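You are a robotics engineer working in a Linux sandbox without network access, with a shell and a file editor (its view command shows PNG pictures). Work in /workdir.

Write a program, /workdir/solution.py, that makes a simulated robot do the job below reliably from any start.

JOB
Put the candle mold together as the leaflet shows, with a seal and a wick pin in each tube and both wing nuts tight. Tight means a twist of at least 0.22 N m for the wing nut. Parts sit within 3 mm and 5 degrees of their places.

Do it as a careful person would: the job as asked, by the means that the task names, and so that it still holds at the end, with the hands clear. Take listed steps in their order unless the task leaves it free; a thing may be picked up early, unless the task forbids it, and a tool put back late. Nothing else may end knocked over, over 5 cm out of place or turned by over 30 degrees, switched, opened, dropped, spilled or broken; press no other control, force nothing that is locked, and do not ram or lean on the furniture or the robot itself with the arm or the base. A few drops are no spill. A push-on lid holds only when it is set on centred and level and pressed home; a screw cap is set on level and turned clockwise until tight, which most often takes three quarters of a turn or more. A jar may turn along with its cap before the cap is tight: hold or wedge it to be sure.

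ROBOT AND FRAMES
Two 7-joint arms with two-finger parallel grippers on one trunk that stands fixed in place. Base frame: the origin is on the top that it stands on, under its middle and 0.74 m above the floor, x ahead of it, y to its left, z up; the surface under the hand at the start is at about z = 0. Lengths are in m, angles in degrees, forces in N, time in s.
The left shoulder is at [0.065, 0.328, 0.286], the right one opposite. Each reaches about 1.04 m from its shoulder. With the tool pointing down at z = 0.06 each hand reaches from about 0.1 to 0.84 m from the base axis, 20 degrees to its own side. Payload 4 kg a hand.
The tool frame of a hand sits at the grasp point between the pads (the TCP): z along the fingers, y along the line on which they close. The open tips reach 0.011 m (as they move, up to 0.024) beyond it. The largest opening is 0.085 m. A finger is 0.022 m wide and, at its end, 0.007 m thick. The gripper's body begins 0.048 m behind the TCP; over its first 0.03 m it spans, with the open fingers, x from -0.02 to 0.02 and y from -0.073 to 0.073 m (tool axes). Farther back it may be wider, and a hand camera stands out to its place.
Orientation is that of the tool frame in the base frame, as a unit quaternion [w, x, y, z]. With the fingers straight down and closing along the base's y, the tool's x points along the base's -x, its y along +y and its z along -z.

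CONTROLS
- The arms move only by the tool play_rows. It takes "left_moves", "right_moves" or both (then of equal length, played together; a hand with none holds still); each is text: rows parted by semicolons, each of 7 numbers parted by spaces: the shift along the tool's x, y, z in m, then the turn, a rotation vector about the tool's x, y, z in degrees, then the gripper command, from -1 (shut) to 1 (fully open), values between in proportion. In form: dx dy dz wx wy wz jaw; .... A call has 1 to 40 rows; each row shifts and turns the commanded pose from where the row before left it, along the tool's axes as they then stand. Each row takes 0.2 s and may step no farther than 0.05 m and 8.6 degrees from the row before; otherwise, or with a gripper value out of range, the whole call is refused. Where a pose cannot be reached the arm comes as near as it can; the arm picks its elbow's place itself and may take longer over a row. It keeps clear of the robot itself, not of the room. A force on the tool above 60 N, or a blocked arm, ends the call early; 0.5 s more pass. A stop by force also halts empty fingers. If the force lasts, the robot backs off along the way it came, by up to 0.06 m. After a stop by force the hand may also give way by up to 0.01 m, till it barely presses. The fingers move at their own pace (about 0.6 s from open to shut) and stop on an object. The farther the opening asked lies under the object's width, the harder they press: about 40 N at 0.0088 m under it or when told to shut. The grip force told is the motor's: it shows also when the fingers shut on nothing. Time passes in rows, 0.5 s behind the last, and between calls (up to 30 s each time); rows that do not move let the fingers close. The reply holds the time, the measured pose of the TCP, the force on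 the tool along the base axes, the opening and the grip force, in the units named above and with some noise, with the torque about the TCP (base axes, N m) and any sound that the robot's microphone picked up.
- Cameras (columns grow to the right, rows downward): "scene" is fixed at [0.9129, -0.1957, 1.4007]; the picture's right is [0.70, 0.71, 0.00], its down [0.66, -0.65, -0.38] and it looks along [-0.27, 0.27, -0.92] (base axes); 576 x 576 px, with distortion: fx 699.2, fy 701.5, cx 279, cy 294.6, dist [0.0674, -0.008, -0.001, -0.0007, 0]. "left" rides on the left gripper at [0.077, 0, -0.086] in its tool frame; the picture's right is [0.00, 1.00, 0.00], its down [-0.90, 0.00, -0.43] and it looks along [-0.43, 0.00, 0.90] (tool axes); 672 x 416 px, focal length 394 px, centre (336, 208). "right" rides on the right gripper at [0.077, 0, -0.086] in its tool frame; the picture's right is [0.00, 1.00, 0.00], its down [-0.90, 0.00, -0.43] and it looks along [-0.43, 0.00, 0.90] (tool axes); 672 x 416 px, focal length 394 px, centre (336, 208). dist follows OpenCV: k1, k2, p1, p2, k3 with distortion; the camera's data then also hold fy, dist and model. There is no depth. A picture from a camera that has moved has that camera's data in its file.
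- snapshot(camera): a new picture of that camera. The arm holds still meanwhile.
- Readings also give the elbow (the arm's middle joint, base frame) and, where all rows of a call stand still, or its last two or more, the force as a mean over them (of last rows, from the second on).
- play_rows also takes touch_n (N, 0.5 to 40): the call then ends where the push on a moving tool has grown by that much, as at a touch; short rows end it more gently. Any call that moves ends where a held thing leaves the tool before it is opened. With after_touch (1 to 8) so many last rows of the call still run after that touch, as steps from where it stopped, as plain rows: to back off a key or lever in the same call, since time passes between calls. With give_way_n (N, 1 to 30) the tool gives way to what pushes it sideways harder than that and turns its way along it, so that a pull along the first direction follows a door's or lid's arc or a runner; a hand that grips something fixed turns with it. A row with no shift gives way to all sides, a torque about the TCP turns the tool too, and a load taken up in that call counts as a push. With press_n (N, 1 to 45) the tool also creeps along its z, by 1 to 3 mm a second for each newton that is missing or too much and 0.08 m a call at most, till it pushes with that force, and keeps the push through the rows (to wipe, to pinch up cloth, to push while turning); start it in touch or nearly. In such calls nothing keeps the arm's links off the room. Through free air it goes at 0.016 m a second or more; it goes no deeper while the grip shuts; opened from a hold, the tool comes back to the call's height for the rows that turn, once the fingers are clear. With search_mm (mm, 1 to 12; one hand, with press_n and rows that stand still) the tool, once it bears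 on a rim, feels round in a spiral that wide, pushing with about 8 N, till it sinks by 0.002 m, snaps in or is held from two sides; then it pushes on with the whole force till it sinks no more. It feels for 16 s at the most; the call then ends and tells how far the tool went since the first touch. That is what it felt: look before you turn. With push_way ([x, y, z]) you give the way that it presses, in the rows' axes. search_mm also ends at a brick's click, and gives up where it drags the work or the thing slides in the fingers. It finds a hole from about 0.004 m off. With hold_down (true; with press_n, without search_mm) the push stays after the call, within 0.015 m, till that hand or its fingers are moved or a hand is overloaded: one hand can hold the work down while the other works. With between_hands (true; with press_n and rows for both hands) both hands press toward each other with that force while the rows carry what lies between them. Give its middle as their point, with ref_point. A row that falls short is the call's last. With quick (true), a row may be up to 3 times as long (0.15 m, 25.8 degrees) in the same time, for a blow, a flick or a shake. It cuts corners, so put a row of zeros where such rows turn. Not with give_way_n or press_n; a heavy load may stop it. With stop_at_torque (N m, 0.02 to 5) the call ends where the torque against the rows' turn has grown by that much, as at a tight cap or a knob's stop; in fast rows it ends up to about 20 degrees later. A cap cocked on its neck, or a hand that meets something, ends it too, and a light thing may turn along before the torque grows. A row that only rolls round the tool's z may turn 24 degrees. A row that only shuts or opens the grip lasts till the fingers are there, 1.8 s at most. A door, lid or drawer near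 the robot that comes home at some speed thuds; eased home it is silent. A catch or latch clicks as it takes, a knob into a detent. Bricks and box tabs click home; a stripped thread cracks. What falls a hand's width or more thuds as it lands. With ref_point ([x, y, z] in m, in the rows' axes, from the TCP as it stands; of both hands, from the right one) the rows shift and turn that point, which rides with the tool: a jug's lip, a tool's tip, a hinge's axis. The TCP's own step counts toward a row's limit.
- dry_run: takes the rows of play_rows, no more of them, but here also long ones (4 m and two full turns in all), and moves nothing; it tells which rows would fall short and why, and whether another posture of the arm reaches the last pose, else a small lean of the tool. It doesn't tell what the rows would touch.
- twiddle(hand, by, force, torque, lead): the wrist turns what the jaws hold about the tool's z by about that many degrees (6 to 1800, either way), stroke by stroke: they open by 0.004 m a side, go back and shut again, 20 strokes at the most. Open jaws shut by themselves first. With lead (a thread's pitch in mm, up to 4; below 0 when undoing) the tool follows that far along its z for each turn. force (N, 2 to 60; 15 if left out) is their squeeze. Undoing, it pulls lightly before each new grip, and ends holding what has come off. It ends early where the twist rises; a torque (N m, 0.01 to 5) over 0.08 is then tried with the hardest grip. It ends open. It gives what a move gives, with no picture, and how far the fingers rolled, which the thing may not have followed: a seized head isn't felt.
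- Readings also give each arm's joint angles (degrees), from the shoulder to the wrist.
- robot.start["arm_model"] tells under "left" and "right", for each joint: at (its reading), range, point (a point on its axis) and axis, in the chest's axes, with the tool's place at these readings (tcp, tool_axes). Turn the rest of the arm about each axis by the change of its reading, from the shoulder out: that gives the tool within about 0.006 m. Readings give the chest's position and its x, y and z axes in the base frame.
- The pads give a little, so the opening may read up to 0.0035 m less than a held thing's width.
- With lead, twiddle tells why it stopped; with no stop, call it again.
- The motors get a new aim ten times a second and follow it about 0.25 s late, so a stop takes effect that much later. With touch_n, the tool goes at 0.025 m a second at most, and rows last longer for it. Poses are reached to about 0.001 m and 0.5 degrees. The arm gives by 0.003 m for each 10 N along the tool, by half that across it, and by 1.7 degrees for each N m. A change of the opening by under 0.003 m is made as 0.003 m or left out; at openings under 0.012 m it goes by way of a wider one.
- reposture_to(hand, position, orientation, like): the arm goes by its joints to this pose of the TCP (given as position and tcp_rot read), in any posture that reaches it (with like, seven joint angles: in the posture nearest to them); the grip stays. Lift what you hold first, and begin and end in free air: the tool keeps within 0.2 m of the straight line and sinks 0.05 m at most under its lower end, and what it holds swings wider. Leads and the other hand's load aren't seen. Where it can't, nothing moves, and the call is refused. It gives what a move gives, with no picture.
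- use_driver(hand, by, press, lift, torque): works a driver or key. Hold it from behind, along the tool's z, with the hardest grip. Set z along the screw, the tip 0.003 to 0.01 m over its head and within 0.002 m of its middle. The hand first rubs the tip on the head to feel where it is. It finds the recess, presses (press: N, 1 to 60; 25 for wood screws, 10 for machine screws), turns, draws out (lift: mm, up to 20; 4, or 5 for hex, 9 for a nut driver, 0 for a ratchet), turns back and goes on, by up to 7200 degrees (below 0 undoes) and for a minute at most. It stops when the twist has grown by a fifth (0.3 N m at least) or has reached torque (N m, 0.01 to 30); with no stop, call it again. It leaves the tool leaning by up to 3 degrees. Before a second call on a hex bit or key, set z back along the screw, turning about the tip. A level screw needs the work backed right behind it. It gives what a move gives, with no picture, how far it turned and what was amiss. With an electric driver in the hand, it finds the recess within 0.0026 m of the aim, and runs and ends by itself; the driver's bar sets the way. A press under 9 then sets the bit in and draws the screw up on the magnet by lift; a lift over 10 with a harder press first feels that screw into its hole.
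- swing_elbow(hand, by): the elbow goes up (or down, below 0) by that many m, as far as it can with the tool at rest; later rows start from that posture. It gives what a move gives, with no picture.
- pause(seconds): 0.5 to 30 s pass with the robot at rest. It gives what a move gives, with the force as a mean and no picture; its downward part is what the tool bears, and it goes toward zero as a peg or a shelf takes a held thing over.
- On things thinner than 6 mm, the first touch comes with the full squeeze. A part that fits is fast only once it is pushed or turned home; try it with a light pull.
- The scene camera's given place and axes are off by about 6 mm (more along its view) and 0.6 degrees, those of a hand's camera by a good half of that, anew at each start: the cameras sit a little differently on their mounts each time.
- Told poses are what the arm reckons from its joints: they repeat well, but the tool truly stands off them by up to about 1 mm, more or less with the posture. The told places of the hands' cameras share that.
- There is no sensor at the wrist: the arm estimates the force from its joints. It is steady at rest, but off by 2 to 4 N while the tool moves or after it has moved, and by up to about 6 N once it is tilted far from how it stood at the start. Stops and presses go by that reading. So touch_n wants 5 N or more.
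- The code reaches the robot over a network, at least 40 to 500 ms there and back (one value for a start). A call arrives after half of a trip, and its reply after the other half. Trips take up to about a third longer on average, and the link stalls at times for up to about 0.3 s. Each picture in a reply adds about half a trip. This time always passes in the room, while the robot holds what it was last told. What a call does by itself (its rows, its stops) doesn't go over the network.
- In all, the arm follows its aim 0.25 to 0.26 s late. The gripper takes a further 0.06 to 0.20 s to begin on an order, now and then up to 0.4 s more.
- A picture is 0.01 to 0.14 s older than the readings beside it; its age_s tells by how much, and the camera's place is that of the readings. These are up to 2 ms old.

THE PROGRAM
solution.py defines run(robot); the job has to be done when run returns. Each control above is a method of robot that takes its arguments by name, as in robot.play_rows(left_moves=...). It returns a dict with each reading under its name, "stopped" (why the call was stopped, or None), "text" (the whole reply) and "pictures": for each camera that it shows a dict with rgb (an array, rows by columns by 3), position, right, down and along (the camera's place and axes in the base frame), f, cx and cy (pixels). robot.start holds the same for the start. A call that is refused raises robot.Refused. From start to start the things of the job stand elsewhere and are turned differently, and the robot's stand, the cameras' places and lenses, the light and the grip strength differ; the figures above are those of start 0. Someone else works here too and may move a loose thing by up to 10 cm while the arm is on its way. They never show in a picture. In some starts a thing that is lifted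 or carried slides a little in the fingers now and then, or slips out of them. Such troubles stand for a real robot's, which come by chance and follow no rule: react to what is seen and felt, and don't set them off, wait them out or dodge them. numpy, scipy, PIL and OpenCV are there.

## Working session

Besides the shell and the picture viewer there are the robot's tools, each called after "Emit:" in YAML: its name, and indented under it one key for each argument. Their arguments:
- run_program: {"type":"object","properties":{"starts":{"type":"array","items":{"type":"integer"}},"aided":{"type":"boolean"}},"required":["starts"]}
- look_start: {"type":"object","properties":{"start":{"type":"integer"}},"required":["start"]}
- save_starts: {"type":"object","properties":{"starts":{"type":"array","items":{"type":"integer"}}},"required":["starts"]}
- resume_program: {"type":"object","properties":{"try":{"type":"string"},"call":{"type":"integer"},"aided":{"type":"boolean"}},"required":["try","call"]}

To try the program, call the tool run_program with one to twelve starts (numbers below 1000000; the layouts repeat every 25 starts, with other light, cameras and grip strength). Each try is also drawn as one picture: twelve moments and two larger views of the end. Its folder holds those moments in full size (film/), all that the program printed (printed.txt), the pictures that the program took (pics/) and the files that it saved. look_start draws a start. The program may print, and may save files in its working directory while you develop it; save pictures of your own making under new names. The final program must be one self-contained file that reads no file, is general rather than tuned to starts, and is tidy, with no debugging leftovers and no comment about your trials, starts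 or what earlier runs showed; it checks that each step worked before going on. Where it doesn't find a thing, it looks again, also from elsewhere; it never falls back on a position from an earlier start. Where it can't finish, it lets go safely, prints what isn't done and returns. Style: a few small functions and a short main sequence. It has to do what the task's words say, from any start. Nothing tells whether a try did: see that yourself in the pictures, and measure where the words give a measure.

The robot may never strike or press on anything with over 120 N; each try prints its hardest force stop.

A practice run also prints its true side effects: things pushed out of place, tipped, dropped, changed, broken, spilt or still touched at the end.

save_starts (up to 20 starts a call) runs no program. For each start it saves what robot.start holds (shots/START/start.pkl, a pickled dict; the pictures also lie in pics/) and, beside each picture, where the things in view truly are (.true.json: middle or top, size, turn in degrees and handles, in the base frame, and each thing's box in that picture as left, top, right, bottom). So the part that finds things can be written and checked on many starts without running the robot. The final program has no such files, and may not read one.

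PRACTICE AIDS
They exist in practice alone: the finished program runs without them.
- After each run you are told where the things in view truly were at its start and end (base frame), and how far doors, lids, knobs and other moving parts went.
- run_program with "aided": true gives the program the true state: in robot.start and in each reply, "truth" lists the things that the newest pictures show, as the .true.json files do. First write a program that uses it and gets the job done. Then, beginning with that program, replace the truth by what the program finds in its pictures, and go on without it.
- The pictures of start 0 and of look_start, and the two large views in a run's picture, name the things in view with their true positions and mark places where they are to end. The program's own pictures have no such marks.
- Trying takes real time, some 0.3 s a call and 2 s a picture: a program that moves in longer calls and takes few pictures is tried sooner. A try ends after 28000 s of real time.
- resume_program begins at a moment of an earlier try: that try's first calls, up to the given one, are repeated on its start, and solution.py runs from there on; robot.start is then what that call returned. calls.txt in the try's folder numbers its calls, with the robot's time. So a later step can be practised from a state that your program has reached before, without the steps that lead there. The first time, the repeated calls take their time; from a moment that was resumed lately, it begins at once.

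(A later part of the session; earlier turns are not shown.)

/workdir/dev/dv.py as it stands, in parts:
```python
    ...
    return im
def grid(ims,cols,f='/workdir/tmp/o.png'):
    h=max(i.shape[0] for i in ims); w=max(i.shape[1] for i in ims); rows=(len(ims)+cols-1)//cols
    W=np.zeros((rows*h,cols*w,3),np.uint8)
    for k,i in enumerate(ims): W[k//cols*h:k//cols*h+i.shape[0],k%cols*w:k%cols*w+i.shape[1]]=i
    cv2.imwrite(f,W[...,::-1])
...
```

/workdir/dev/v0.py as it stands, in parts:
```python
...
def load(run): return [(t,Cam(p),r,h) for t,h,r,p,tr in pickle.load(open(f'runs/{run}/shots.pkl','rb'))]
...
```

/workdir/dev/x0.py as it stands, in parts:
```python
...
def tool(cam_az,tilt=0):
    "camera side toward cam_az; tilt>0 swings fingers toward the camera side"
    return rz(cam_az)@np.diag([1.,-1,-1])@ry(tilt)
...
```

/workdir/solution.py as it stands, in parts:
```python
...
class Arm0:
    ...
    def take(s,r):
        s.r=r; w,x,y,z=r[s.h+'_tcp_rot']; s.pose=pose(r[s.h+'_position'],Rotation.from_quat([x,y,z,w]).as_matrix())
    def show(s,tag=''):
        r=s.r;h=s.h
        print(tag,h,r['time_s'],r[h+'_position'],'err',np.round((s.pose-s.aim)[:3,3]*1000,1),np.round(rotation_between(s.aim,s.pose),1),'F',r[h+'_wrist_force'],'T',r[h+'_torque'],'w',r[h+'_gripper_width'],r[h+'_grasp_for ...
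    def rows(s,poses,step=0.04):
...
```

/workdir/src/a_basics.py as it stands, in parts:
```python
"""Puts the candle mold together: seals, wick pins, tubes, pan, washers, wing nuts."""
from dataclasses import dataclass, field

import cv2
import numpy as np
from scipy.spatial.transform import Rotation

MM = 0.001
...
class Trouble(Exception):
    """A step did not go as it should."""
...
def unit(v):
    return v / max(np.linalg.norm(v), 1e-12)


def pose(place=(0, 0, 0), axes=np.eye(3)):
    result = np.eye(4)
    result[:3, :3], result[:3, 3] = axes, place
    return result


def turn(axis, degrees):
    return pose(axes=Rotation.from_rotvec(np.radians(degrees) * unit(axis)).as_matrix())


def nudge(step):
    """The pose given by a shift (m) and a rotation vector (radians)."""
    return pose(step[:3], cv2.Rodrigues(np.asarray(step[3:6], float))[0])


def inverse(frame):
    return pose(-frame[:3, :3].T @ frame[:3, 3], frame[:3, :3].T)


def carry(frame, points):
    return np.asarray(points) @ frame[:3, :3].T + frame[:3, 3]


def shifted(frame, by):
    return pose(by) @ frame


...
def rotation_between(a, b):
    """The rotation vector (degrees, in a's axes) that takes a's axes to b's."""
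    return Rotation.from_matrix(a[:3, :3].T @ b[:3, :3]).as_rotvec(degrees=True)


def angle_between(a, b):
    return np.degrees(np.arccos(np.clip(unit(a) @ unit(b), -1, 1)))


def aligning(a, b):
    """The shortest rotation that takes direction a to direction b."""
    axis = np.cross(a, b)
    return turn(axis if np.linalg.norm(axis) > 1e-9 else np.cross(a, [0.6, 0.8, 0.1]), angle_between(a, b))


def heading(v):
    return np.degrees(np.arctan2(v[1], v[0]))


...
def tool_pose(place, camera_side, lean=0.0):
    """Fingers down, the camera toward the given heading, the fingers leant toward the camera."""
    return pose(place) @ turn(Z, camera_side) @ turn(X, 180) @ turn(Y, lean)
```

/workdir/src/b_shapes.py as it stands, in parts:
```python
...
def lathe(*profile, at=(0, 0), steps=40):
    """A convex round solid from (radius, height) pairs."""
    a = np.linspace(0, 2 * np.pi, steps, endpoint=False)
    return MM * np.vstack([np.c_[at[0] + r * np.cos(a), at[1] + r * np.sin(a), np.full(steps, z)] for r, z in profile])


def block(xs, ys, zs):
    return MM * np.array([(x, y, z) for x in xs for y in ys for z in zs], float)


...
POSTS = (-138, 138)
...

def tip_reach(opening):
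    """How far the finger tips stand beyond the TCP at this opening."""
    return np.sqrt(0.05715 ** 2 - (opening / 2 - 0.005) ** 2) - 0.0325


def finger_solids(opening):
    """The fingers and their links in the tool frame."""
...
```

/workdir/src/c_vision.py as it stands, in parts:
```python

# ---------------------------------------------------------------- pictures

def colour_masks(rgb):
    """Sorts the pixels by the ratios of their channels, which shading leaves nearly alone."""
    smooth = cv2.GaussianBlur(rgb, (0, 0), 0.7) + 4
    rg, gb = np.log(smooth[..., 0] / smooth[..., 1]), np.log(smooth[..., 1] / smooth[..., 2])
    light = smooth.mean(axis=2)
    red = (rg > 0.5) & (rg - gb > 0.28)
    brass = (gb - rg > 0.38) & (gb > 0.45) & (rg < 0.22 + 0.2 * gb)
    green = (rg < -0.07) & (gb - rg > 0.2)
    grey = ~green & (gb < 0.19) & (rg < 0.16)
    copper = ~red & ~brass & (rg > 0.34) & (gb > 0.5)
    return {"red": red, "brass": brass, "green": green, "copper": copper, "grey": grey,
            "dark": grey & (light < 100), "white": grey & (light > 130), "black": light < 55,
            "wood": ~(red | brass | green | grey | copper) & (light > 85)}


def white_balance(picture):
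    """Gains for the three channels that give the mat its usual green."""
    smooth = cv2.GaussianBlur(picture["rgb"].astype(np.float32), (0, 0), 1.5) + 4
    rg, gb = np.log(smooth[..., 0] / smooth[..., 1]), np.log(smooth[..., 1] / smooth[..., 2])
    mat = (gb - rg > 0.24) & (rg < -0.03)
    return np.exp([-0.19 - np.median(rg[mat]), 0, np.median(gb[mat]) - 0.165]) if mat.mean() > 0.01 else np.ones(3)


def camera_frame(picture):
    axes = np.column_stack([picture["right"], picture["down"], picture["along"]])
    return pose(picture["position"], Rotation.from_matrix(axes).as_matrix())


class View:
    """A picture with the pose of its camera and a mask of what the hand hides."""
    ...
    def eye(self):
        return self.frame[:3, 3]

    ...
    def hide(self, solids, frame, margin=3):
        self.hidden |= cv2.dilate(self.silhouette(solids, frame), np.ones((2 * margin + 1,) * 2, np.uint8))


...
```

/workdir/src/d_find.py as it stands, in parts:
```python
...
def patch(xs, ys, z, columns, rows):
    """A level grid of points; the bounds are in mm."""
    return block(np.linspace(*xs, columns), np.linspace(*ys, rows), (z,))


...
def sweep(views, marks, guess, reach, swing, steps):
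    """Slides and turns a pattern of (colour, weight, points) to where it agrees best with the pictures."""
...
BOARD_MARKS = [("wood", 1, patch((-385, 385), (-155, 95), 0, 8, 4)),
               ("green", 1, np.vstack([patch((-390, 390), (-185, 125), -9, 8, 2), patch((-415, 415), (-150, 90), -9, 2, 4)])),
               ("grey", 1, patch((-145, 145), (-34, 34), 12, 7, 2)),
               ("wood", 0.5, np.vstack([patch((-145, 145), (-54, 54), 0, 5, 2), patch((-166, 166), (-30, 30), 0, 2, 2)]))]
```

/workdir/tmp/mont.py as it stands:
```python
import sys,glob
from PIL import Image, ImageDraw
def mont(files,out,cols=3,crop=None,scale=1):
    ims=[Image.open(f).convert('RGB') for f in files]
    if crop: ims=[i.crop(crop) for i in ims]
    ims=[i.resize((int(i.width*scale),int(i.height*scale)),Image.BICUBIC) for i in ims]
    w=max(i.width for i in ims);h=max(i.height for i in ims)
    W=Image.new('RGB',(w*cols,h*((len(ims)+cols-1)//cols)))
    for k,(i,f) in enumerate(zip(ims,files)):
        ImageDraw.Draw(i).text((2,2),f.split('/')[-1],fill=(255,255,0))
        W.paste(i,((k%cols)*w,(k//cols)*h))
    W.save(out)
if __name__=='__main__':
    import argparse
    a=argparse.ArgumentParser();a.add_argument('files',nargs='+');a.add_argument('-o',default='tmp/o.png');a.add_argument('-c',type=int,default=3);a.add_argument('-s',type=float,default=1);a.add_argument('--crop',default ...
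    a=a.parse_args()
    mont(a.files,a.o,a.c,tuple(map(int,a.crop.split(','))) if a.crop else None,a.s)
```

```bash
cd /workdir; python3 - <<'E'
s=open('src/a_basics.py').read()
s=s.replace("from dataclasses import dataclass, field\n","from dataclasses import dataclass, field\nfrom functools import lru_cache\n").replace("from scipy.spatial.transform","from scipy.spatial import ConvexHull\nfrom scipy.spatial.transform")
s+='''

def quaternion(frame):
    return np.roll(Rotation.from_matrix(frame[:3, :3]).as_quat(), 1).tolist()
'''
open('src/a_basics.py','w').write(s)
s=open('src/b_shapes.py').read()
s=s.replace('''

def tip_reach(opening):''','''
BOARD = block((-400, 400), (-170, 110), (-9, 0))
FITTINGS = ([block((-112, 112), (-25, 25), (12, 19))] +
            [lathe((8.5, 12), (8.5, 116), at=(x, 0)) for x in POSTS] +
            [lathe((4, 116), (4, 134), at=(x, 0)) for x in POSTS] +
            [lathe((10.5, 0), (10.5, 30), at=(x, -55)) for x in (-295, -215, 215, 295)] +
            [block((x - 4, x + 4), (-150, -80), (0, 9)) for x in (-115, 115)] +
            [lathe((4, 0), (4, 22), at=(x, -90)) for x in (-360, 360)])
STOOLS = block((-900, 900), (290, 700), (-9, 190))
LEAFLET = [block((-218, 218), (-103 + 17 * k, 50), (0, 34 + 34 * k)) for k in range(8)]
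MAST = lathe((60, 0), (60, 1000), at=(-10, 0))

HAND = [block((-20, 20), (-40, 40), (-100, -47)),
        block((-58, -35), (-18, 18), (-120, -81)),
        block((35, 98), (-14, 14), (-118, -82)),
        block((30, 72), (-46, 46), (-170, -138)),
        lathe((39, -100), (47, -130), (47, -250), steps=12),
        lathe((72, -255), (72, -360), steps=12)]


def tip_reach(opening):''')
s+='''

def skin(solid, spacing):
    """Points all over a convex solid."""
    points = [solid]
    for a, b, c in solid[ConvexHull(solid).simplices]:
        count = int(max(map(np.linalg.norm, (a - b, b - c, c - a))) / spacing * 1.5) + 1
        i, j = np.tril_indices(count + 1)
        points.append(a + np.outer(i - j, b - a) / count + np.outer(j, c - a) / count)
    points = np.vstack(points)
    return np.vstack([solid, points[np.unique(np.round(points / spacing), axis=0, return_index=True)[1]]])


@lru_cache
def hand_cloud(opening):
    """Points all over the hand, in the tool frame."""
    return np.vstack([skin(solid, 5 * MM) for solid in finger_solids(opening)] +
                     [skin(solid, 10 * MM) for solid in HAND[:3]] + [skin(solid, 20 * MM) for solid in HAND[3:]])


@lru_cache
def part_cloud(shape):
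    return np.vstack([skin(solid, 8 * MM) for solid in shape.solids + shape.trim])
'''
open('src/b_shapes.py','w').write(s)
s=open('src/c_vision.py').read()
s=s.replace('''    return {"red": red, "brass": brass, "green": green, "copper": copper, "grey": grey,
            "dark": grey & (light < 100), "white": grey & (light > 130), "black": light < 55,
            "wood": ~(red | brass | green | grey | copper) & (light > 85)}''','''    white = grey & (light > 130)
    rough = cv2.blur(abs(rgb.mean(axis=2) - cv2.blur(light, (5, 5))), (15, 15)) > 7
    return {"red": red, "brass": brass, "green": green, "copper": copper, "grey": grey, "white": white,
            "dark": grey & (light < 100), "black": light < 55,
            "wood": ~(red | brass | green | grey | copper) & (light > 85),
            "print": rough & (cv2.blur(white.astype(np.float32), (15, 15)) > 0.35)}''')
open('src/c_vision.py','w').write(s)
s=open('src/d_find.py').read()
s+='''

def leaflet_face(xs, ups, columns, rows):
    return carry(pose([0, -0.0965, 0]) @ turn(X, 63), patch(xs, ups, 0, columns, rows))


def leaflet_rim(outside):
    xs = (-210 - outside, 210 + outside)
    return np.vstack([leaflet_face(xs, (-outside, 297 + outside), 9, 2), leaflet_face(xs, (0, 297), 2, 7)])


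LEAFLET_MARKS = [("print", 2, leaflet_face((-180, 180), (25, 275), 8, 6)), ("print", -1, leaflet_rim(35)),
                 ("white", 1, leaflet_rim(-6)), ("white", -1, leaflet_rim(8))]
'''
open('src/d_find.py','w').write(s)
E
cat > src/e_arm.py <<'E'


# ---------------------------------------------------------------- room to move

CELL = 2 * MM
MARGINS = (2 * MM, 4 * MM, 8 * MM, 14 * MM, 24 * MM)
CEILING = 0.16
HEADROOM = 0.02


class Ground:
    """The heights of all things as seen from above, widened by each of MARGINS."""

    def __init__(self, solids):
        heights = np.zeros((850, 1000), np.float32)
        for solid in sorted(solids, key=lambda solid: solid[:, 2].max()):
            cv2.fillConvexPoly(heights, cv2.convexHull(self.cells(solid)[:, ::-1].copy()), float(solid[:, 2].max()))
        self.maps = []
        for more in np.diff(MARGINS, prepend=0):
            heights = cv2.dilate(heights, cv2.getStructuringElement(cv2.MORPH_ELLIPSE, (2 * round(more / CELL) + 1,) * 2))
            self.maps.append(heights)

    @staticmethod
    def cells(points):
        return np.clip((points[..., :2] + (0.4, 1.0)) / CELL + 0.5, 0, (849, 999)).astype(np.int32)

    def heights(self, points, level):
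        cells = self.cells(points)
        return self.maps[level][cells[..., 0], cells[..., 1]]

    def clearance(self, points):
        """The widest margin with which the points can come straight down to where they are; else 0."""
        free = 0.0
        for level, margin in enumerate(MARGINS):
            points = points[points[:, 2] < self.heights(points, -1)]
            if np.any(points[:, 2] < self.heights(points, level)):
                break
            free = margin
        return free

    def rise(self, points):
        """How far the points have to go up to travel safely."""
        return np.max(np.maximum(self.heights(points, -1), CEILING) + HEADROOM - points[:, 2])


# ---------------------------------------------------------------- an arm

OPEN = 0.085
STILL = np.zeros(6)


class Arm:
    """One arm with its gripper and camera."""

    def __init__(self, robot, side):
        self.robot, self.side = robot, side
        model = robot.start["arm_model"][side]
        joints = np.array([*model["point"], model["tcp"]]) + robot.start["chest position"]
        self.shoulder = np.append(joints[0, :2], joints[1, 2])
        self.upper, self.fore, self.hand = np.linalg.norm(np.diff(joints[1::2], axis=0), axis=1)
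        self.read(robot.start)
        picture = robot.start["pictures"][side]
        self.mount = inverse(self.pose) @ camera_frame(picture)
        self.tint = white_balance(picture)
        self.correction = None
        self.gap = OPEN
        self.load, self.grip = None, None

    def read(self, reply):
        axes = Rotation.from_quat(np.roll(reply[self.side + "_tcp_rot"], -1)).as_matrix()
        self.pose = pose(reply[self.side + "_position"], axes)
        self.opening = reply[self.side + "_gripper_width"]
        self.force = np.array(reply[self.side + "_wrist_force"])
        self.elbow = np.array(reply[self.side + "_elbow"])
        self.stopped = reply["stopped"]

    def text(self, rows):
        jaw = 2 * self.gap / OPEN - 1
        return {self.side + "_moves": ";".join(" ".join(f"{value:.6f}" for value in (*row, jaw)) for row in rows)}

    def play(self, rows, **options):
        """Plays the rows; without options, being stopped is trouble."""
        for first in range(0, len(rows), 40):
            self.read(self.robot.play_rows(**self.text(rows[first:first + 40]), **options))
            if self.stopped and not options:
                raise Trouble(f"the {self.side} arm was stopped: {self.stopped}")
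            if self.stopped:
                break

    def rows(self, goals, pace=0.045, swing=8.4):
        rows, here = [], self.pose
        for goal in goals:
            shift, roll = goal[:3, 3] - here[:3, 3], rotation_between(here, goal)
            count = int(max(np.linalg.norm(shift) / pace, np.linalg.norm(roll) / swing)) + 1
            for k in range(count):
                axes = here[:3, :3] @ Rotation.from_rotvec(roll * k / count, degrees=True).as_matrix()
                rows.append(np.append(shift @ axes, roll) / count)
            here = goal
        return rows

    def move(self, *goals, pace=0.045, **options):
        """Goes straight from pose to pose and comes to rest."""
        self.play(self.rows(goals, pace) + [STILL], **options)

    def look(self):
        picture = self.robot.snapshot(camera=self.side)["pictures"][self.side]
        view = View(picture, self.tint, np.eye(4) if self.correction is None else self.correction)
        self.pose = view.told @ inverse(self.mount)
        view.hide(finger_solids(self.opening), self.pose)
        return view

    def polar(self, frame):
        """A pose as radius, bearing and height about the shoulder, and the tool's two leans and its roll."""
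        offset = frame[:3, 3] - self.shoulder
        local = turn(Z, -heading(offset)) @ pose(axes=frame[:3, :3])
        swing = aligning(-Z, local[:3, 2])
        return np.array([np.hypot(*offset[:2]), heading(offset), frame[2, 3],
                         *rotation_between(np.eye(4), swing)[:2], heading((inverse(swing) @ local)[:3, 0])])

    def from_polar(self, radius, bearing, height, sideways, inward, roll):
        swing = nudge([radius, 0, height, *np.radians([sideways, inward, 0])])
        return pose([*self.shoulder[:2], 0]) @ turn(Z, bearing) @ swing @ tool_pose((0, 0, 0), roll)

    def joints(self, frame):
        """The wrist, and the elbow at its highest, for this pose of the tool."""
        wrist = frame[:3, 3] - self.hand * frame[:3, 2]
        span, way = np.linalg.norm(wrist - self.shoulder), unit(wrist - self.shoulder)
        along = min((self.upper ** 2 - self.fore ** 2 + span ** 2) / (2 * span), self.upper)
        return wrist, self.shoulder + along * way + np.sqrt(self.upper ** 2 - along ** 2) * unit(Z - way * way[2])

    def reaches(self, frame):
        wrist, elbow = self.joints(frame)
        if not 0.27 < np.linalg.norm(wrist - self.shoulder) < self.upper + self.fore - 0.012:
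            return False
        across = unit(np.cross(wrist - self.shoulder, Z))
        hinge = np.cross(unit(wrist - elbow), frame[:3, 2])
        hinge = hinge * np.sign(hinge @ across) + 0.1 * across
        return (angle_between(wrist - elbow, frame[:3, 2]) < 108 and angle_between(hinge, frame[:3, 1]) < 155
                and abs(self.polar(frame)[5]) < 150)

    def links(self, frame):
        """Points along the underside of the upper arm and the forearm."""
        wrist, elbow = self.joints(frame)
        spine = np.vstack([np.linspace(self.shoulder, elbow, 15)[5:], np.linspace(elbow, wrist, 12)])
        across = 0.04 * unit(np.cross(wrist - self.shoulder, Z))
        return np.vstack([spine - 0.06 * Z, spine - 0.05 * Z + across, spine - 0.05 * Z - across])

    def cloud(self):
        """Points all over the hand and what it holds, in the tool frame."""
        if self.load is None:
            return hand_cloud(OPEN)
        return np.vstack([hand_cloud(OPEN), carry(self.grip, part_cloud(self.load.shape))])

    def route(self, start, goal, ground, cloud):
        """Poses that lead up from the start, round the shoulder above all things, and to the goal or above it."""
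        a, b = (self.polar(shifted(end, Z * max(ground.rise(carry(end, cloud)), 0))) for end in (start, goal))
        sweep_length = np.linalg.norm([a[0] - b[0], np.radians(a[1] - b[1]) * max(a[0], b[0]), a[2] - b[2]])
        turning = np.linalg.norm([*(a - b)[3:5], a[1] + a[5] - b[1] - b[5]])
        poses = [self.from_polar(*c) for c in np.linspace(a, b, int(max(sweep_length / 0.042, turning / 7.8)) + 2)]
        rises = np.pad([ground.rise(carry(frame, cloud)) for frame in poses], 1)
        return [shifted(frame, Z * max(*rises[k:k + 3], 0)) for k, frame in enumerate(poses)]

    def travel(self, goal, ground):
        """Goes to the goal or, where that lies low, to a safe height above it."""
        poses = self.route(self.pose, goal, ground, self.cloud())
        climb = [poses[0]] * 2 if poses[0][2, 3] > self.pose[2, 3] + 0.02 else []
        self.move(*climb, *poses[1:])
        if self.joints(self.pose)[1][2] - self.elbow[2] > 0.025:
            self.read(self.robot.swing_elbow(hand=self.side, by=0.3))

    def home(self):
        return self.from_polar(0.45, np.copysign(40, self.shoulder[1]), 0.42, 0, 0, 0)

    def unwind(self):
        """Goes up and home in the plain posture, with the elbow high."""
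        self.move(shifted(self.pose, Z * max(0.4 - self.pose[2, 3], 0)))
        bearing = -abs(self.polar(self.home())[1])
        self.read(self.robot.reposture_to(hand=self.side, position=self.home()[:3, 3].tolist(),
                                          orientation=quaternion(self.home()), like=[bearing, 20, 0, 80, 0, 80, 0]))

    def viewpoints(self, target, distance, ground):
        """The safe poses from which the camera sees the target from this far."""
        for inward in (20, 0, -20, -40):
            for roll in range(-120, 121, 30):
                axes = self.from_polar(0, heading(target - self.shoulder), 0, 0, inward, roll)
                camera = axes @ self.mount
                frame = shifted(axes, target - carry(camera, distance * Z))
                sight = np.linspace(target, carry(frame, self.mount[:3, 3]), 12)[7:]
                if (camera[2, 2] < -0.72 and self.reaches(frame) and ground.rise(carry(frame, self.cloud())) <= 0
                        and ground.clearance(np.vstack([self.links(frame), sight])) == MARGINS[-1]):
                    yield frame

    def tour(self, targets, count, distance, ground):
        """Takes pictures that show the targets from as many sides as can be."""
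        stops = [frame for target in targets[::max(len(targets) // 11, 1)] for frame in self.viewpoints(target, distance, ground)]
        if not stops:
            return []
        cameras = np.array(stops) @ self.mount
        rays = targets - cameras[:, None, :3, 3]
        local = rays @ cameras[:, :3, :3]
        worth = (abs(local[..., 0]) < 0.7 * local[..., 2]) & (abs(local[..., 1] + 0.08 * local[..., 2]) < 0.36 * local[..., 2])
        rays /= np.linalg.norm(rays, axis=2, keepdims=True)
        worth = worth * np.minimum(distance / np.maximum(local[..., 2], 0.01), 1) * np.minimum(-rays[..., 2], 0.9)
        rolls = np.array([self.polar(frame)[5] for frame in stops])
        effort = 1 + abs(rolls - self.polar(self.pose)[5]) / 1000
        chosen = []
        for _ in range(count):
            best = np.argmax(worth.sum(axis=1) / effort)
            chosen.append(best)
            novelty = 0.8 * np.minimum(np.linalg.norm(rays - rays[best], axis=2) / 0.7, 1) + 0.01
            worth = worth * np.where(worth[best] > 0, novelty, 1)
        chosen.sort(key=lambda k: rolls[k] * (1 if self.polar(self.pose)[5] < rolls[chosen].mean() else -1))
        views = []
        for k in chosen:
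            self.travel(stops[k], ground)
            views.append(self.look())
        return views
E
sed -i 's/        chosen.sort(key=lambda k: rolls\[k\] \* (1 if self.polar(self.pose)\[5\] < rolls\[chosen\].mean() else -1))/        chosen.sort(key=lambda k: rolls[k], reverse=bool(self.polar(self.pose)[5] > rolls[chosen].mean()))/' src/e_arm.py
cat > dev/h.py <<'E'


# ================= dev harness
import pickle as _pickle, time as _time, traceback as _tb
np.set_printoptions(precision=4,suppress=True,linewidth=200)
def desc(F): return 'p %s tilt %.1f>%.0f yaw %.1f'%(np.round(F[:3,3]*1000,1),angle_between(F[:3,2],Z),heading(F[:3,2]),heading(F[:3,0]))
def _strip(r):
    r=dict(r); r['pictures']={k:{a:b for a,b in p.items() if a!='rgb'} for k,p in r.get('pictures',{}).items()}; return r
class Spy:
    def __init__(s,robot,n=0):
        s._r=robot; s.start=robot.start; s.Refused=robot.Refused; s.n=n; s.f=open('log.pkl','wb'); s.last=robot.start; s.truth=robot.start.get('truth')
        _pickle.dump((n,'start',{},_strip(robot.start)),s.f)
    def __getattr__(s,name):
        def call(**k):
            s.n+=1
            try: r=getattr(s._r,name)(**k)
            except s.Refused as e:
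                _pickle.dump((s.n,name,k,str(e)),s.f); print('   REFUSED',s.n,name,e); raise
            _pickle.dump((s.n,name,k,_strip(r)),s.f); s.f.flush()
            if 'time_s' in r and 'left_position' in r: s.last=r
            if r.get('truth'): s.truth=r['truth']
            if r.get('stopped'): print('   #%d %s stopped: %s'%(s.n,name,r['stopped']))
            return r
        return call
E
cat > dev/mk.sh <<'E'
#!/bin/bash
cat src/*.py dev/h.py - > solution.py
E
cat > tmp/run1.py <<'E'
def run(robot):
    robot=Spy(robot)
    arms=[Arm(robot,'left'),Arm(robot,'right')]
    for a in arms: a.unwind(); print(a.side,robot.last['time_s'],robot.last[a.side+'_joint angles'])
    p=robot.snapshot(camera='scene')['pictures']['scene']; v=View(p,white_balance(p))
    B,sc=sweep([v],BOARD_MARKS,pose([.5,.0,.009]),0.4,180,(25,25,37))
    L,sl=sweep([v],LEAFLET_MARKS,pose([*B[:2,3],0])@turn(Z,heading(v.eye-B[:3,3])+90),0.45,110,(29,29,23))
    print('B',desc(B),sc,'L',desc(inverse(B)@L),sl)
    g=Ground([carry(B,s) for s in [BOARD,STOOLS]+FITTINGS]+[carry(L,s) for s in LEAFLET]+[MAST]+[lathe((55,0),(55,350),at=a.shoulder[:2]/MM) for a in arms])
    go=Arm.travel
    def travel(a,goal,ground):
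        go(a,goal,ground); print(robot.n,robot.last['time_s'],a.side,np.round(a.polar(goal),2),'err',np.round(np.linalg.norm((a.pose-goal)[:3,3])*1000,1),np.round(np.linalg.norm(rotation_between(a.pose,goal)),1),'elbow %.3f'%(a.joints(a.pose)[1][2]-a.elbow[2]),robot.last[a.side+'_joint angles'])
    Arm.travel=travel
    for a in arms[::-1]:
        t=_time.process_time()
        a.tour(carry(B,[[0,0,0.012]]),5,0.32,g); print('calibration done',robot.n,_time.process_time()-t)
        if a.side=='left':
            a.tour(carry(B,patch((-480,480),(-260,170),20,13,5)),11,0.38,g); print('survey done',robot.n,_time.process_time()-t)
        a.travel(a.home(),g)
E
dev/mk.sh < tmp/run1.py
cat > dev/fake.py <<'E'
"kinematic stand-in to catch python errors"
import sys,pickle,numpy as np
from scipy.spatial.transform import Rotation as R
class Fake:
    class Refused(Exception): pass
    def __init__(s,n):
        s.start=pickle.load(open(f'/workdir/shots/{n}/start.pkl','rb')); s.r=dict(s.start)
    def play_rows(s,**k):
        for h in ('left','right'):
            if h+'_moves' in k:
                p=np.array(s.r[h+'_position'],float); q=R.from_quat(np.roll(s.r[h+'_tcp_rot'],-1))
                rows=k[h+'_moves'].split(';'); assert len(rows)<=40
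                for row in rows:
                    v=np.array(row.split(),float); assert np.linalg.norm(v[:3])<=.05 and (np.linalg.norm(v[3:6])<=8.6 or not v[3:5].any())
                    p=p+q.apply(v[:3]); q=q*R.from_rotvec(v[3:6],degrees=True)
                s.r=dict(s.r); s.r[h+'_position']=p; s.r[h+'_tcp_rot']=np.roll(q.as_quat(),1); s.r['time_s']+=.2*len(rows)+.8; s.r[h+'_elbow']=[0,0,1]
        return s.r
    def reposture_to(s,hand,position,orientation,like):
        s.r=dict(s.r); s.r[hand+'_position']=position; s.r[hand+'_tcp_rot']=orientation; return s.r
    def snapshot(s,camera):
        p=dict(s.start['pictures'][camera])
        if camera!='scene':
            q0=R.from_quat(np.roll(s.start[camera+'_tcp_rot'],-1)); q=R.from_quat(np.roll(s.r[camera+'_tcp_rot'],-1))*q0.inv()
            p['position']=s.r[camera+'_position']+q.apply(np.array(p['position'])-s.start[camera+'_position'])
            for a in ('right','down','along'): p[a]=q.apply(p[a])
        return dict(s.r,pictures={camera:p})
if __name__=='__main__':
    import os,types; m=types.ModuleType('sol'); sys.modules['sol']=m; exec(compile(open('/workdir/solution.py').read(),'/workdir/solution.py','exec'),m.__dict__); os.chdir('/workdir/tmp'); m.run(Fake(int(sys.argv[1])))
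E
time python3 dev/fake.py 9 | cut -c1-110
```

```text
left 1.4000000000000001 [10.0, 20.6, -28.6, 79.0, 9.9, 82.8, 141.7]
right 3.2 [40.9, 30.9, 65.1, 94.0, -29.0, 73.8, -150.6]
B p [437.2  87.3   9. ] tilt 0.0>0 yaw 81.0 3.1249999999999996 L p [ 23.6 228.6  -9. ] tilt 0.0>0 yaw -1.0 1.8
6 8.2 right [  0.57  41.68   0.22   0.     0.   -83.79] err 0.0 0.0 elbow -0.385 [40.9, 30.9, 65.1, 94.0, -29.
8 11.6 right [ 0.62 47.83  0.22  0.    0.    0.06] err 0.0 0.0 elbow -0.431 [40.9, 30.9, 65.1, 94.0, -29.0, 73
10 13.8 right [  0.48  47.81   0.22   0.05 -40.     0.08] err 0.0 0.0 elbow -0.302 [40.9, 30.9, 65.1, 94.0, -2
12 17.200000000000003 right [  0.5   54.94   0.21  -2.46 -19.85  82.94] err 0.0 0.0 elbow -0.316 [40.9, 30.9, 
14 18.800000000000004 right [ 0.57 54.08  0.22  0.    0.   83.81] err 0.0 0.0 elbow -0.385 [40.9, 30.9, 65.1, 
calibration done 15 0.1376117349999999
16 24.400000000000006 right [  0.45 -40.     0.42   0.     0.     0.  ] err 0.0 0.0 elbow -0.317 [40.9, 30.9, 
17 30.400000000000006 left [   0.42  -39.86    0.22    0.      0.   -112.89] err 0.0 0.0 elbow -0.319 [10.0, 2
19 32.400000000000006 left [  0.52 -39.42   0.21  -2.32  19.86 -83.33] err 0.0 0.0 elbow -0.438 [10.0, 20.6, -
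21 35.800000000000004 left [  0.51 -32.81   0.22   0.     0.     0.06] err 0.0 0.0 elbow -0.353 [10.0, 20.6, -
23 39.2 left [  0.52 -26.09   0.21   2.32  19.87  83.34] err 0.0 0.0 elbow -0.439 [10.0, 20.6, -28.6, 79.0, 9.
25 41.2 left [  0.42 -25.58   0.22   0.     0.   112.83] err 0.0 0.0 elbow -0.319 [10.0, 20.6, -28.6, 79.0, 9.
calibration done 26 0.11378900800000014
27 43.6 left [  0.67 -34.64   0.26  -2.25 -19.87 113.55] err 0.0 0.0 elbow -0.381 [10.0, 20.6, -28.6, 79.0, 9.
29 46.800000000000004 left [  0.64   2.85   0.29   0.     0.   113.21] err 0.0 0.0 elbow -0.445 [10.0, 20.6, -
31 49.400000000000006 left [  0.64 -22.46   0.27  -2.71 -19.82  82.23] err 0.0 0.0 elbow -0.361 [10.0, 20.6, -
33 52.60000000000001 left [  0.62  17.07   0.27  -2.77 -19.81  82.05] err 0.0 0.0 elbow -0.354 [10.0, 20.6, -2
35 56.80000000000001 left [  0.74 -32.61   0.3   -1.16 -19.97  26.68] err 0.0 0.0 elbow -0.438 [10.0, 20.6, -2
37 59.60000000000001 left [  0.67  -3.99   0.3    0.02 -20.     0.06] err 0.0 0.0 elbow -0.374 [10.0, 20.6, -2
39 63.400000000000006 left [  0.75 -46.86   0.28   2.01 -19.9  -54.24] err 0.0 0.0 elbow -0.452 [10.0, 20.6, -
41 65.0 left [  0.76 -55.56   0.25   3.96 -39.8  -54.32] err 0.0 0.0 elbow -0.391 [10.0, 20.6, -28.6, 79.0, 9.
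43 67.8 left [  0.61 -32.18   0.27   2.82 -19.8  -81.89] err 0.0 0.0 elbow -0.348 [10.0, 20.6, -28.6, 79.0, 9.
45 70.0 left [   0.63  -10.68    0.29    0.      0.   -113.26] err 0.0 0.0 elbow -0.443 [10.0, 20.6, -28.6, 79
47 73.2 left [   0.67  -47.5     0.26    2.23  -19.88 -113.59] err 0.0 0.0 elbow -0.380 [10.0, 20.6, -28.6, 79
survey done 48 0.46574159800000015
49 79.4 left [ 0.45 40.    0.42  0.    0.   -0.  ] err 0.0 0.0 elbow -0.317 [10.0, 20.6, -28.6, 79.0, 9.9, 82.
real	0m1.773s
user	0m1.662s
sys	0m0.228s
```

Emit:
run_program:
  starts: [25,31,34]
  aided: true

```text
start 25: the program ran to its end; ended at 103 s after 50 calls; force stops 0; side effects: none; picture: runs/016_start25/film.png
truly, at the start (base frame, m): mold tube middle [0.356, 0.04, 0.059], turned 52.0 degrees; rubber seal middle [0.437, -0.082, 0.018], turned 9.0 degrees; wick pin middle [0.424, -0.01, 0.077], turned 52.0 degrees; mold tube middle [0.226, -0.064, 0.059], turned -116.0 degrees; rubber seal middle [0.328, -0.023, 0.018], turned -26.0 degrees; wick pin middle [0.376, -0.076, 0.077], turned 52.0 degrees; mold tube middle [0.742, 0.578, 0.05], turned 23.0 degrees; rubber seal middle [0.751, 0.129, 0.009], turned -163.0 degrees; wick pin middle [0.686, 0.33, 0.077], turned 52.0 degrees; mold tube middle [0.738, 0.474, 0.059], turned -59.0 degrees; rubber seal middle [0.614, 0.523, 0.014], turned 70.0 degrees; wick pin middle [0.734, 0.392, 0.077], turned 52.0 degrees; pouring pan middle [0.602, 0.121, 0.025], turned 52.0 degrees; fiber washer middle [0.362, -0.148, 0.021], turned 52.0 degrees; fiber washer middle [0.803, 0.422, 0.021], turned 52.0 degrees; wing nut middle [0.287, -0.194, 0.007], turned 175.0 degrees
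truly, at the end (base frame, m): mold tube middle [0.356, 0.04, 0.059], turned 52.0 degrees; rubber seal middle [0.437, -0.082, 0.018], turned 9.0 degrees; wick pin middle [0.424, -0.01, 0.077], turned 52.0 degrees; mold tube middle [0.226, -0.064, 0.059], turned -116.0 degrees; rubber seal middle [0.328, -0.023, 0.018], turned -26.0 degrees; wick pin middle [0.376, -0.076, 0.077], turned 52.0 degrees; mold tube middle [0.742, 0.578, 0.05], turned 23.0 degrees; rubber seal middle [0.751, 0.129, 0.009], turned -163.0 degrees; wick pin middle [0.686, 0.33, 0.077], turned 52.0 degrees; mold tube middle [0.738, 0.474, 0.059], turned -59.0 degrees; rubber seal middle [0.614, 0.523, 0.014], turned 70.0 degrees; wick pin middle [0.734, 0.392, 0.077], turned 52.0 degrees; pouring pan middle [0.602, 0.121, 0.025], turned 52.0 degrees; fiber washer middle [0.362, -0.148, 0.021], turned 52.0 degrees; fiber washer middle [0.803, 0.422, 0.021], turned 52.0 degrees; wing nut middle [0.287, -0.194, 0.007], turned 175.0 degrees
9.2 right [  0.62  53.43   0.21  -1.96 -19.9   84.38] err 0.3 0.3 elbow 0.002 [48.4, 34.3, -10.0, 81.0, 11.4, 45.5, 75.7]
calibration done 16 0.19550165100000005
17 45.6 right [  0.45 -40.     0.42   0.     0.     0.  ] err 2.4 0.2 elbow 0.006 [-17.0, 20.5, 38.0, 63.7, -12.6, 99.6, 10.9]
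18 49.5 left [  0.56 -11.51   0.21   2.17  19.88  83.77] err 0.9 0.1 elbow -0.000 [14.4, 56.2, 7.0, 36.8, -3.1, 106.9, -82.0]
20 52.2 left [  0.42  -9.47   0.21  -2.88 -19.79  81.73] err 0.6 0.1 elbow 0.000 [8.1, 10.0, 1.8, 118.9, -7.9, 31.8, -72.7]
22 55.9 left [  0.47 -17.74   0.23   0.   -20.     0.  ] err 0.8 0.1 elbow 0.001 [5.4, 15.3, -15.2, 107.8, 7.7, 37.6, -7.1]
24 59.6 left [  0.42 -26.01   0.21   2.88 -19.79 -81.73] err 0.8 0.1 elbow 0.003 [-0.8, 12.9, -34.7, 118.0, 22.2, 33.7, 59.1]
26 62.3 left [  0.56 -23.97   0.21  -2.17  19.88 -83.77] err 0.3 0.4 elbow 0.009 [16.5, 58.0, -23.7, 36.4, 15.5, 107.3, 77.0]
calibration done 27 0.16733244699999994
28 64.8 left [   0.7   -14.98    0.26    2.13  -19.89 -113.87] err 1.0 0.3 elbow 0.012 [5.0, 45.6, -26.8, 54.7, 25.8, 64.5, 100.2]
30 67.7 left [   0.6   -38.62    0.26    2.52  -19.84 -112.77] err 1.0 0.2 elbow 0.013 [20.0, 32.1, -33.3, 81.8, 27.9, 53.5, 91.7]
32 69.8 left [   0.59  -51.47    0.26    2.53  -19.84 -112.72] err 0.3 0.5 elbow 0.015 [31.1, 32.2, -36.5, 82.6, 30.3, 53.9, 89.9]
34 71.8 left [  0.66 -64.01   0.27   2.61 -19.83 -82.51] err 1.0 0.1 elbow 0.014 [50.5, 40.3, -31.1, 63.6, 28.2, 62.6, 65.3]
36 75.9 left [  0.71 -37.78   0.3    0.   -20.     0.  ] err 1.0 0.2 elbow 0.001 [33.9, 43.3, -9.7, 47.6, 7.8, 69.6, -3.5]
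38 78.9 left [  0.69 -13.87   0.28   0.   -40.     0.  ] err 1.1 0.2 elbow 0.000 [11.2, 29.6, -4.0, 85.6, 5.2, 24.9, -4.0]
40 83.2 left [  0.76 -58.92   0.3   -1.14 -19.97  26.73] err 0.7 0.3 elbow 0.001 [57.1, 55.4, -6.5, 23.4, 4.7, 81.5, -27.6]
42 88.8 left [  0.79   5.23   0.25  -3.79 -39.82  54.56] err 1.6 0.5 elbow -0.000 [-6.0, 44.5, 2.8, 63.1, -12.5, 33.6, -44.2]
44 91.5 left [  0.68 -11.98   0.27  -2.56 -19.84  82.64] err 1.5 0.5 elbow 0.001 [15.5, 38.4, 10.4, 61.8, -11.5, 60.7, -75.6]
46 93.6 left [  0.6  -24.17   0.26  -2.52 -19.84 112.77] err 0.4 0.2 elbow 0.001 [31.1, 28.1, 13.8, 83.1, -13.7, 50.6, -101.6]
48 96.2 left [  0.62 -49.6    0.26  -2.41 -19.85 113.08] err 0.9 0.3 elbow 0.000 [52.4, 31.5, 7.1, 76.7, -8.8, 52.8, -106.1]
survey done 49 0.6406182429999998
50 102.5 left [ 0.45 40.    0.42  0.    0.   -0.  ] err 2.1 0.5 elbow 0.001 [-29.5, 19.0, 17.6, 63.2, -5.9, 98.4, 5.0]

start 31: the program ran to its end; ended at 100 s after 50 calls; force stops 0; side effects: none; picture: runs/016_start31/film.png
truly, at the start (base frame, m): mold tube middle [0.161, -0.075, 0.059], turned -56.0 degrees; rubber seal middle [0.38, -0.122, 0.018], turned 39.0 degrees; wick pin middle [0.334, -0.062, 0.077], turned 39.0 degrees; mold tube middle [0.223, -0.016, 0.059], turned -132.0 degrees; rubber seal middle [0.318, -0.172, 0.018], turned 39.0 degrees; wick pin middle [0.272, -0.115, 0.077], turned 39.0 degrees; mold tube middle [0.894, 0.167, 0.02], turned 38.0 degrees; rubber seal middle [0.765, 0.203, 0.018], turned -100.0 degrees; wick pin middle [0.669, 0.208, 0.077], turned 39.0 degrees; mold tube middle [0.656, -0.032, 0.05], turned 100.0 degrees; rubber seal middle [0.566, -0.056, 0.009], turned 83.0 degrees; wick pin middle [0.729, 0.257, 0.077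], turned 39.0 degrees; pouring pan middle [0.538, 0.025, 0.025], turned 39.0 degrees; fiber washer middle [0.242, -0.181, 0.021], turned 39.0 degrees; fiber washer middle [0.803, 0.27, 0.021], turned 39.0 degrees; wing nut middle [0.126, -0.136, 0.007], turned -142.0 degrees
truly, at the end (base frame, m): mold tube middle [0.161, -0.075, 0.059], turned -56.0 degrees; rubber seal middle [0.38, -0.122, 0.018], turned 39.0 degrees; wick pin middle [0.334, -0.062, 0.077], turned 39.0 degrees; mold tube middle [0.223, -0.016, 0.059], turned -132.0 degrees; rubber seal middle [0.318, -0.172, 0.018], turned 39.0 degrees; wick pin middle [0.272, -0.115, 0.077], turned 39.0 degrees; mold tube middle [0.894, 0.167, 0.02], turned 38.0 degrees; rubber seal middle [0.765, 0.203, 0.018], turned -100.0 degrees; wick pin middle [0.669, 0.208, 0.077], turned 39.0 degrees; mold tube middle [0.656, -0.032, 0.05], turned 100.0 degrees; rubber seal middle [0.566, -0.056, 0.009], turned 83.0 degrees; wick pin middle [0.729, 0.257, 0.077], turned 39.0 degrees; pouring pan middle [0.538, 0.025, 0.025], turned 39.0 degrees; fiber washer middle [0.242, -0.181, 0.021], turned 39.0 degrees; fiber washer middle [0.803, 0.27, 0.021], turned 39.0 degrees; wing nut middle [0.126, -0.136, 0.007], turned -142.0 degrees
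, 19.2, 38.3, 65.9]
15 38.6 right [ 0.59 51.51  0.22  0.    0.   84.07] err 0.7 0.5 elbow 0.002 [46.6, 43.5, -10.7, 58.0, 7.5, 79.5, 79.8]
calibration done 16 0.205559799
17 44.4 right [  0.45 -40.     0.42   0.     0.     0.  ] err 3.0 0.4 elbow 0.005 [-18.4, 20.4, 36.2, 63.2, -12.3, 99.8, 10.5]
18 48.5 left [  0.55 -23.76   0.21   2.21  19.88  83.64] err 2.4 0.2 elbow 0.001 [26.1, 54.2, 3.8, 41.0, -0.7, 104.8, -83.2]
20 50.9 left [  0.41 -21.63   0.21  -2.95 -19.78  81.51] err 0.9 0.4 elbow -0.000 [15.6, 8.9, -2.9, 120.6, -7.2, 30.8, -72.4]
22 54.3 left [  0.46 -30.12   0.23   0.   -20.     0.  ] err 0.7 0.4 elbow 0.001 [13.9, 14.6, -19.5, 109.4, 8.7, 37.3, -8.1]
24 57.7 left [  0.41 -38.61   0.21   2.95 -19.78 -81.51] err 0.3 0.3 elbow 0.004 [7.8, 12.2, -39.0, 119.7, 23.4, 33.2, 57.9]
26 60.0 left [  0.55 -36.48   0.21  -2.22  19.88 -83.64] err 1.3 0.4 elbow 0.012 [27.3, 56.7, -26.6, 40.3, 16.9, 105.8, 75.1]
calibration done 27 0.17598513400000004
28 62.4 left [   0.69  -27.39    0.26    2.17  -19.88 -113.78] err 0.2 0.6 elbow 0.015 [15.6, 44.9, -30.1, 57.2, 28.2, 64.2, 98.7]
30 64.9 left [   0.59  -51.37    0.26    2.56  -19.84 -112.64] err 0.9 0.3 elbow 0.015 [30.5, 31.4, -36.7, 84.1, 30.2, 53.0, 89.3]
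32 67.1 left [  0.67 -39.25   0.27   2.6  -19.83 -82.52] err 1.1 0.4 elbow 0.010 [27.7, 39.5, -26.0, 63.7, 23.5, 61.2, 68.2]
34 69.9 left [  0.64 -71.19   0.27   2.73 -19.81 -82.16] err 0.9 0.4 elbow 0.014 [55.5, 36.8, -32.7, 70.6, 28.8, 60.1, 62.9]
36 74.4 left [  0.76 -29.49   0.3    1.14 -19.97 -26.74] err 2.5 0.5 elbow 0.003 [27.9, 57.8, -13.0, 19.3, 13.3, 83.8, 24.0]
38 78.3 left [  0.72 -72.89   0.3    1.2  -19.96 -26.56] err 0.8 0.3 elbow 0.007 [66.4, 47.2, -20.6, 42.7, 18.9, 72.2, 18.9]
40 80.5 left [  0.7  -56.98   0.3    0.   -20.     0.  ] err 1.3 0.2 elbow 0.004 [51.2, 42.3, -13.8, 50.1, 10.9, 68.5, -5.1]
42 85.0 left [  0.78  -6.93   0.25  -3.85 -39.81  54.48] err 3.0 0.5 elbow 0.000 [6.8, 42.7, 3.8, 66.6, -13.5, 32.1, -43.9]
44 89.0 left [  0.59 -36.64   0.26  -2.56 -19.84 112.64] err 2.0 0.4 elbow 0.002 [45.2, 26.8, 15.8, 85.6, -14.4, 49.6, -100.4]
46 91.4 left [  0.61 -62.42   0.26  -2.45 -19.85 112.98] err 1.1 0.4 elbow 0.000 [66.0, 30.0, 8.4, 79.3, -9.7, 51.2, -105.5]
48 95.2 left [  0.69 -14.94   0.26  -2.17 -19.88 113.77] err 2.4 0.4 elbow 0.005 [22.9, 42.4, 20.5, 58.4, -20.0, 62.4, -102.1]
survey done 49 0.662592898
50 99.8 left [ 0.45 40.    0.42  0.    0.   -0.  ] err 2.1 0.3 elbow 0.001 [-30.2, 19.5, 16.4, 62.7, -5.7, 98.6, 5.0]

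start 34: the simulator could not run this start; take another
```

```bash
cd /workdir; ls runs/016_start31/pics | head -8; python3 tmp/mont.py runs/016_start31/pics/*_{scene,right,left}.png -c 5 -s 0.55
```

```text
000_left.json
000_left.png
000_right.json
000_right.png
000_scene.json
000_scene.png
007_scene.json
007_scene.png
```

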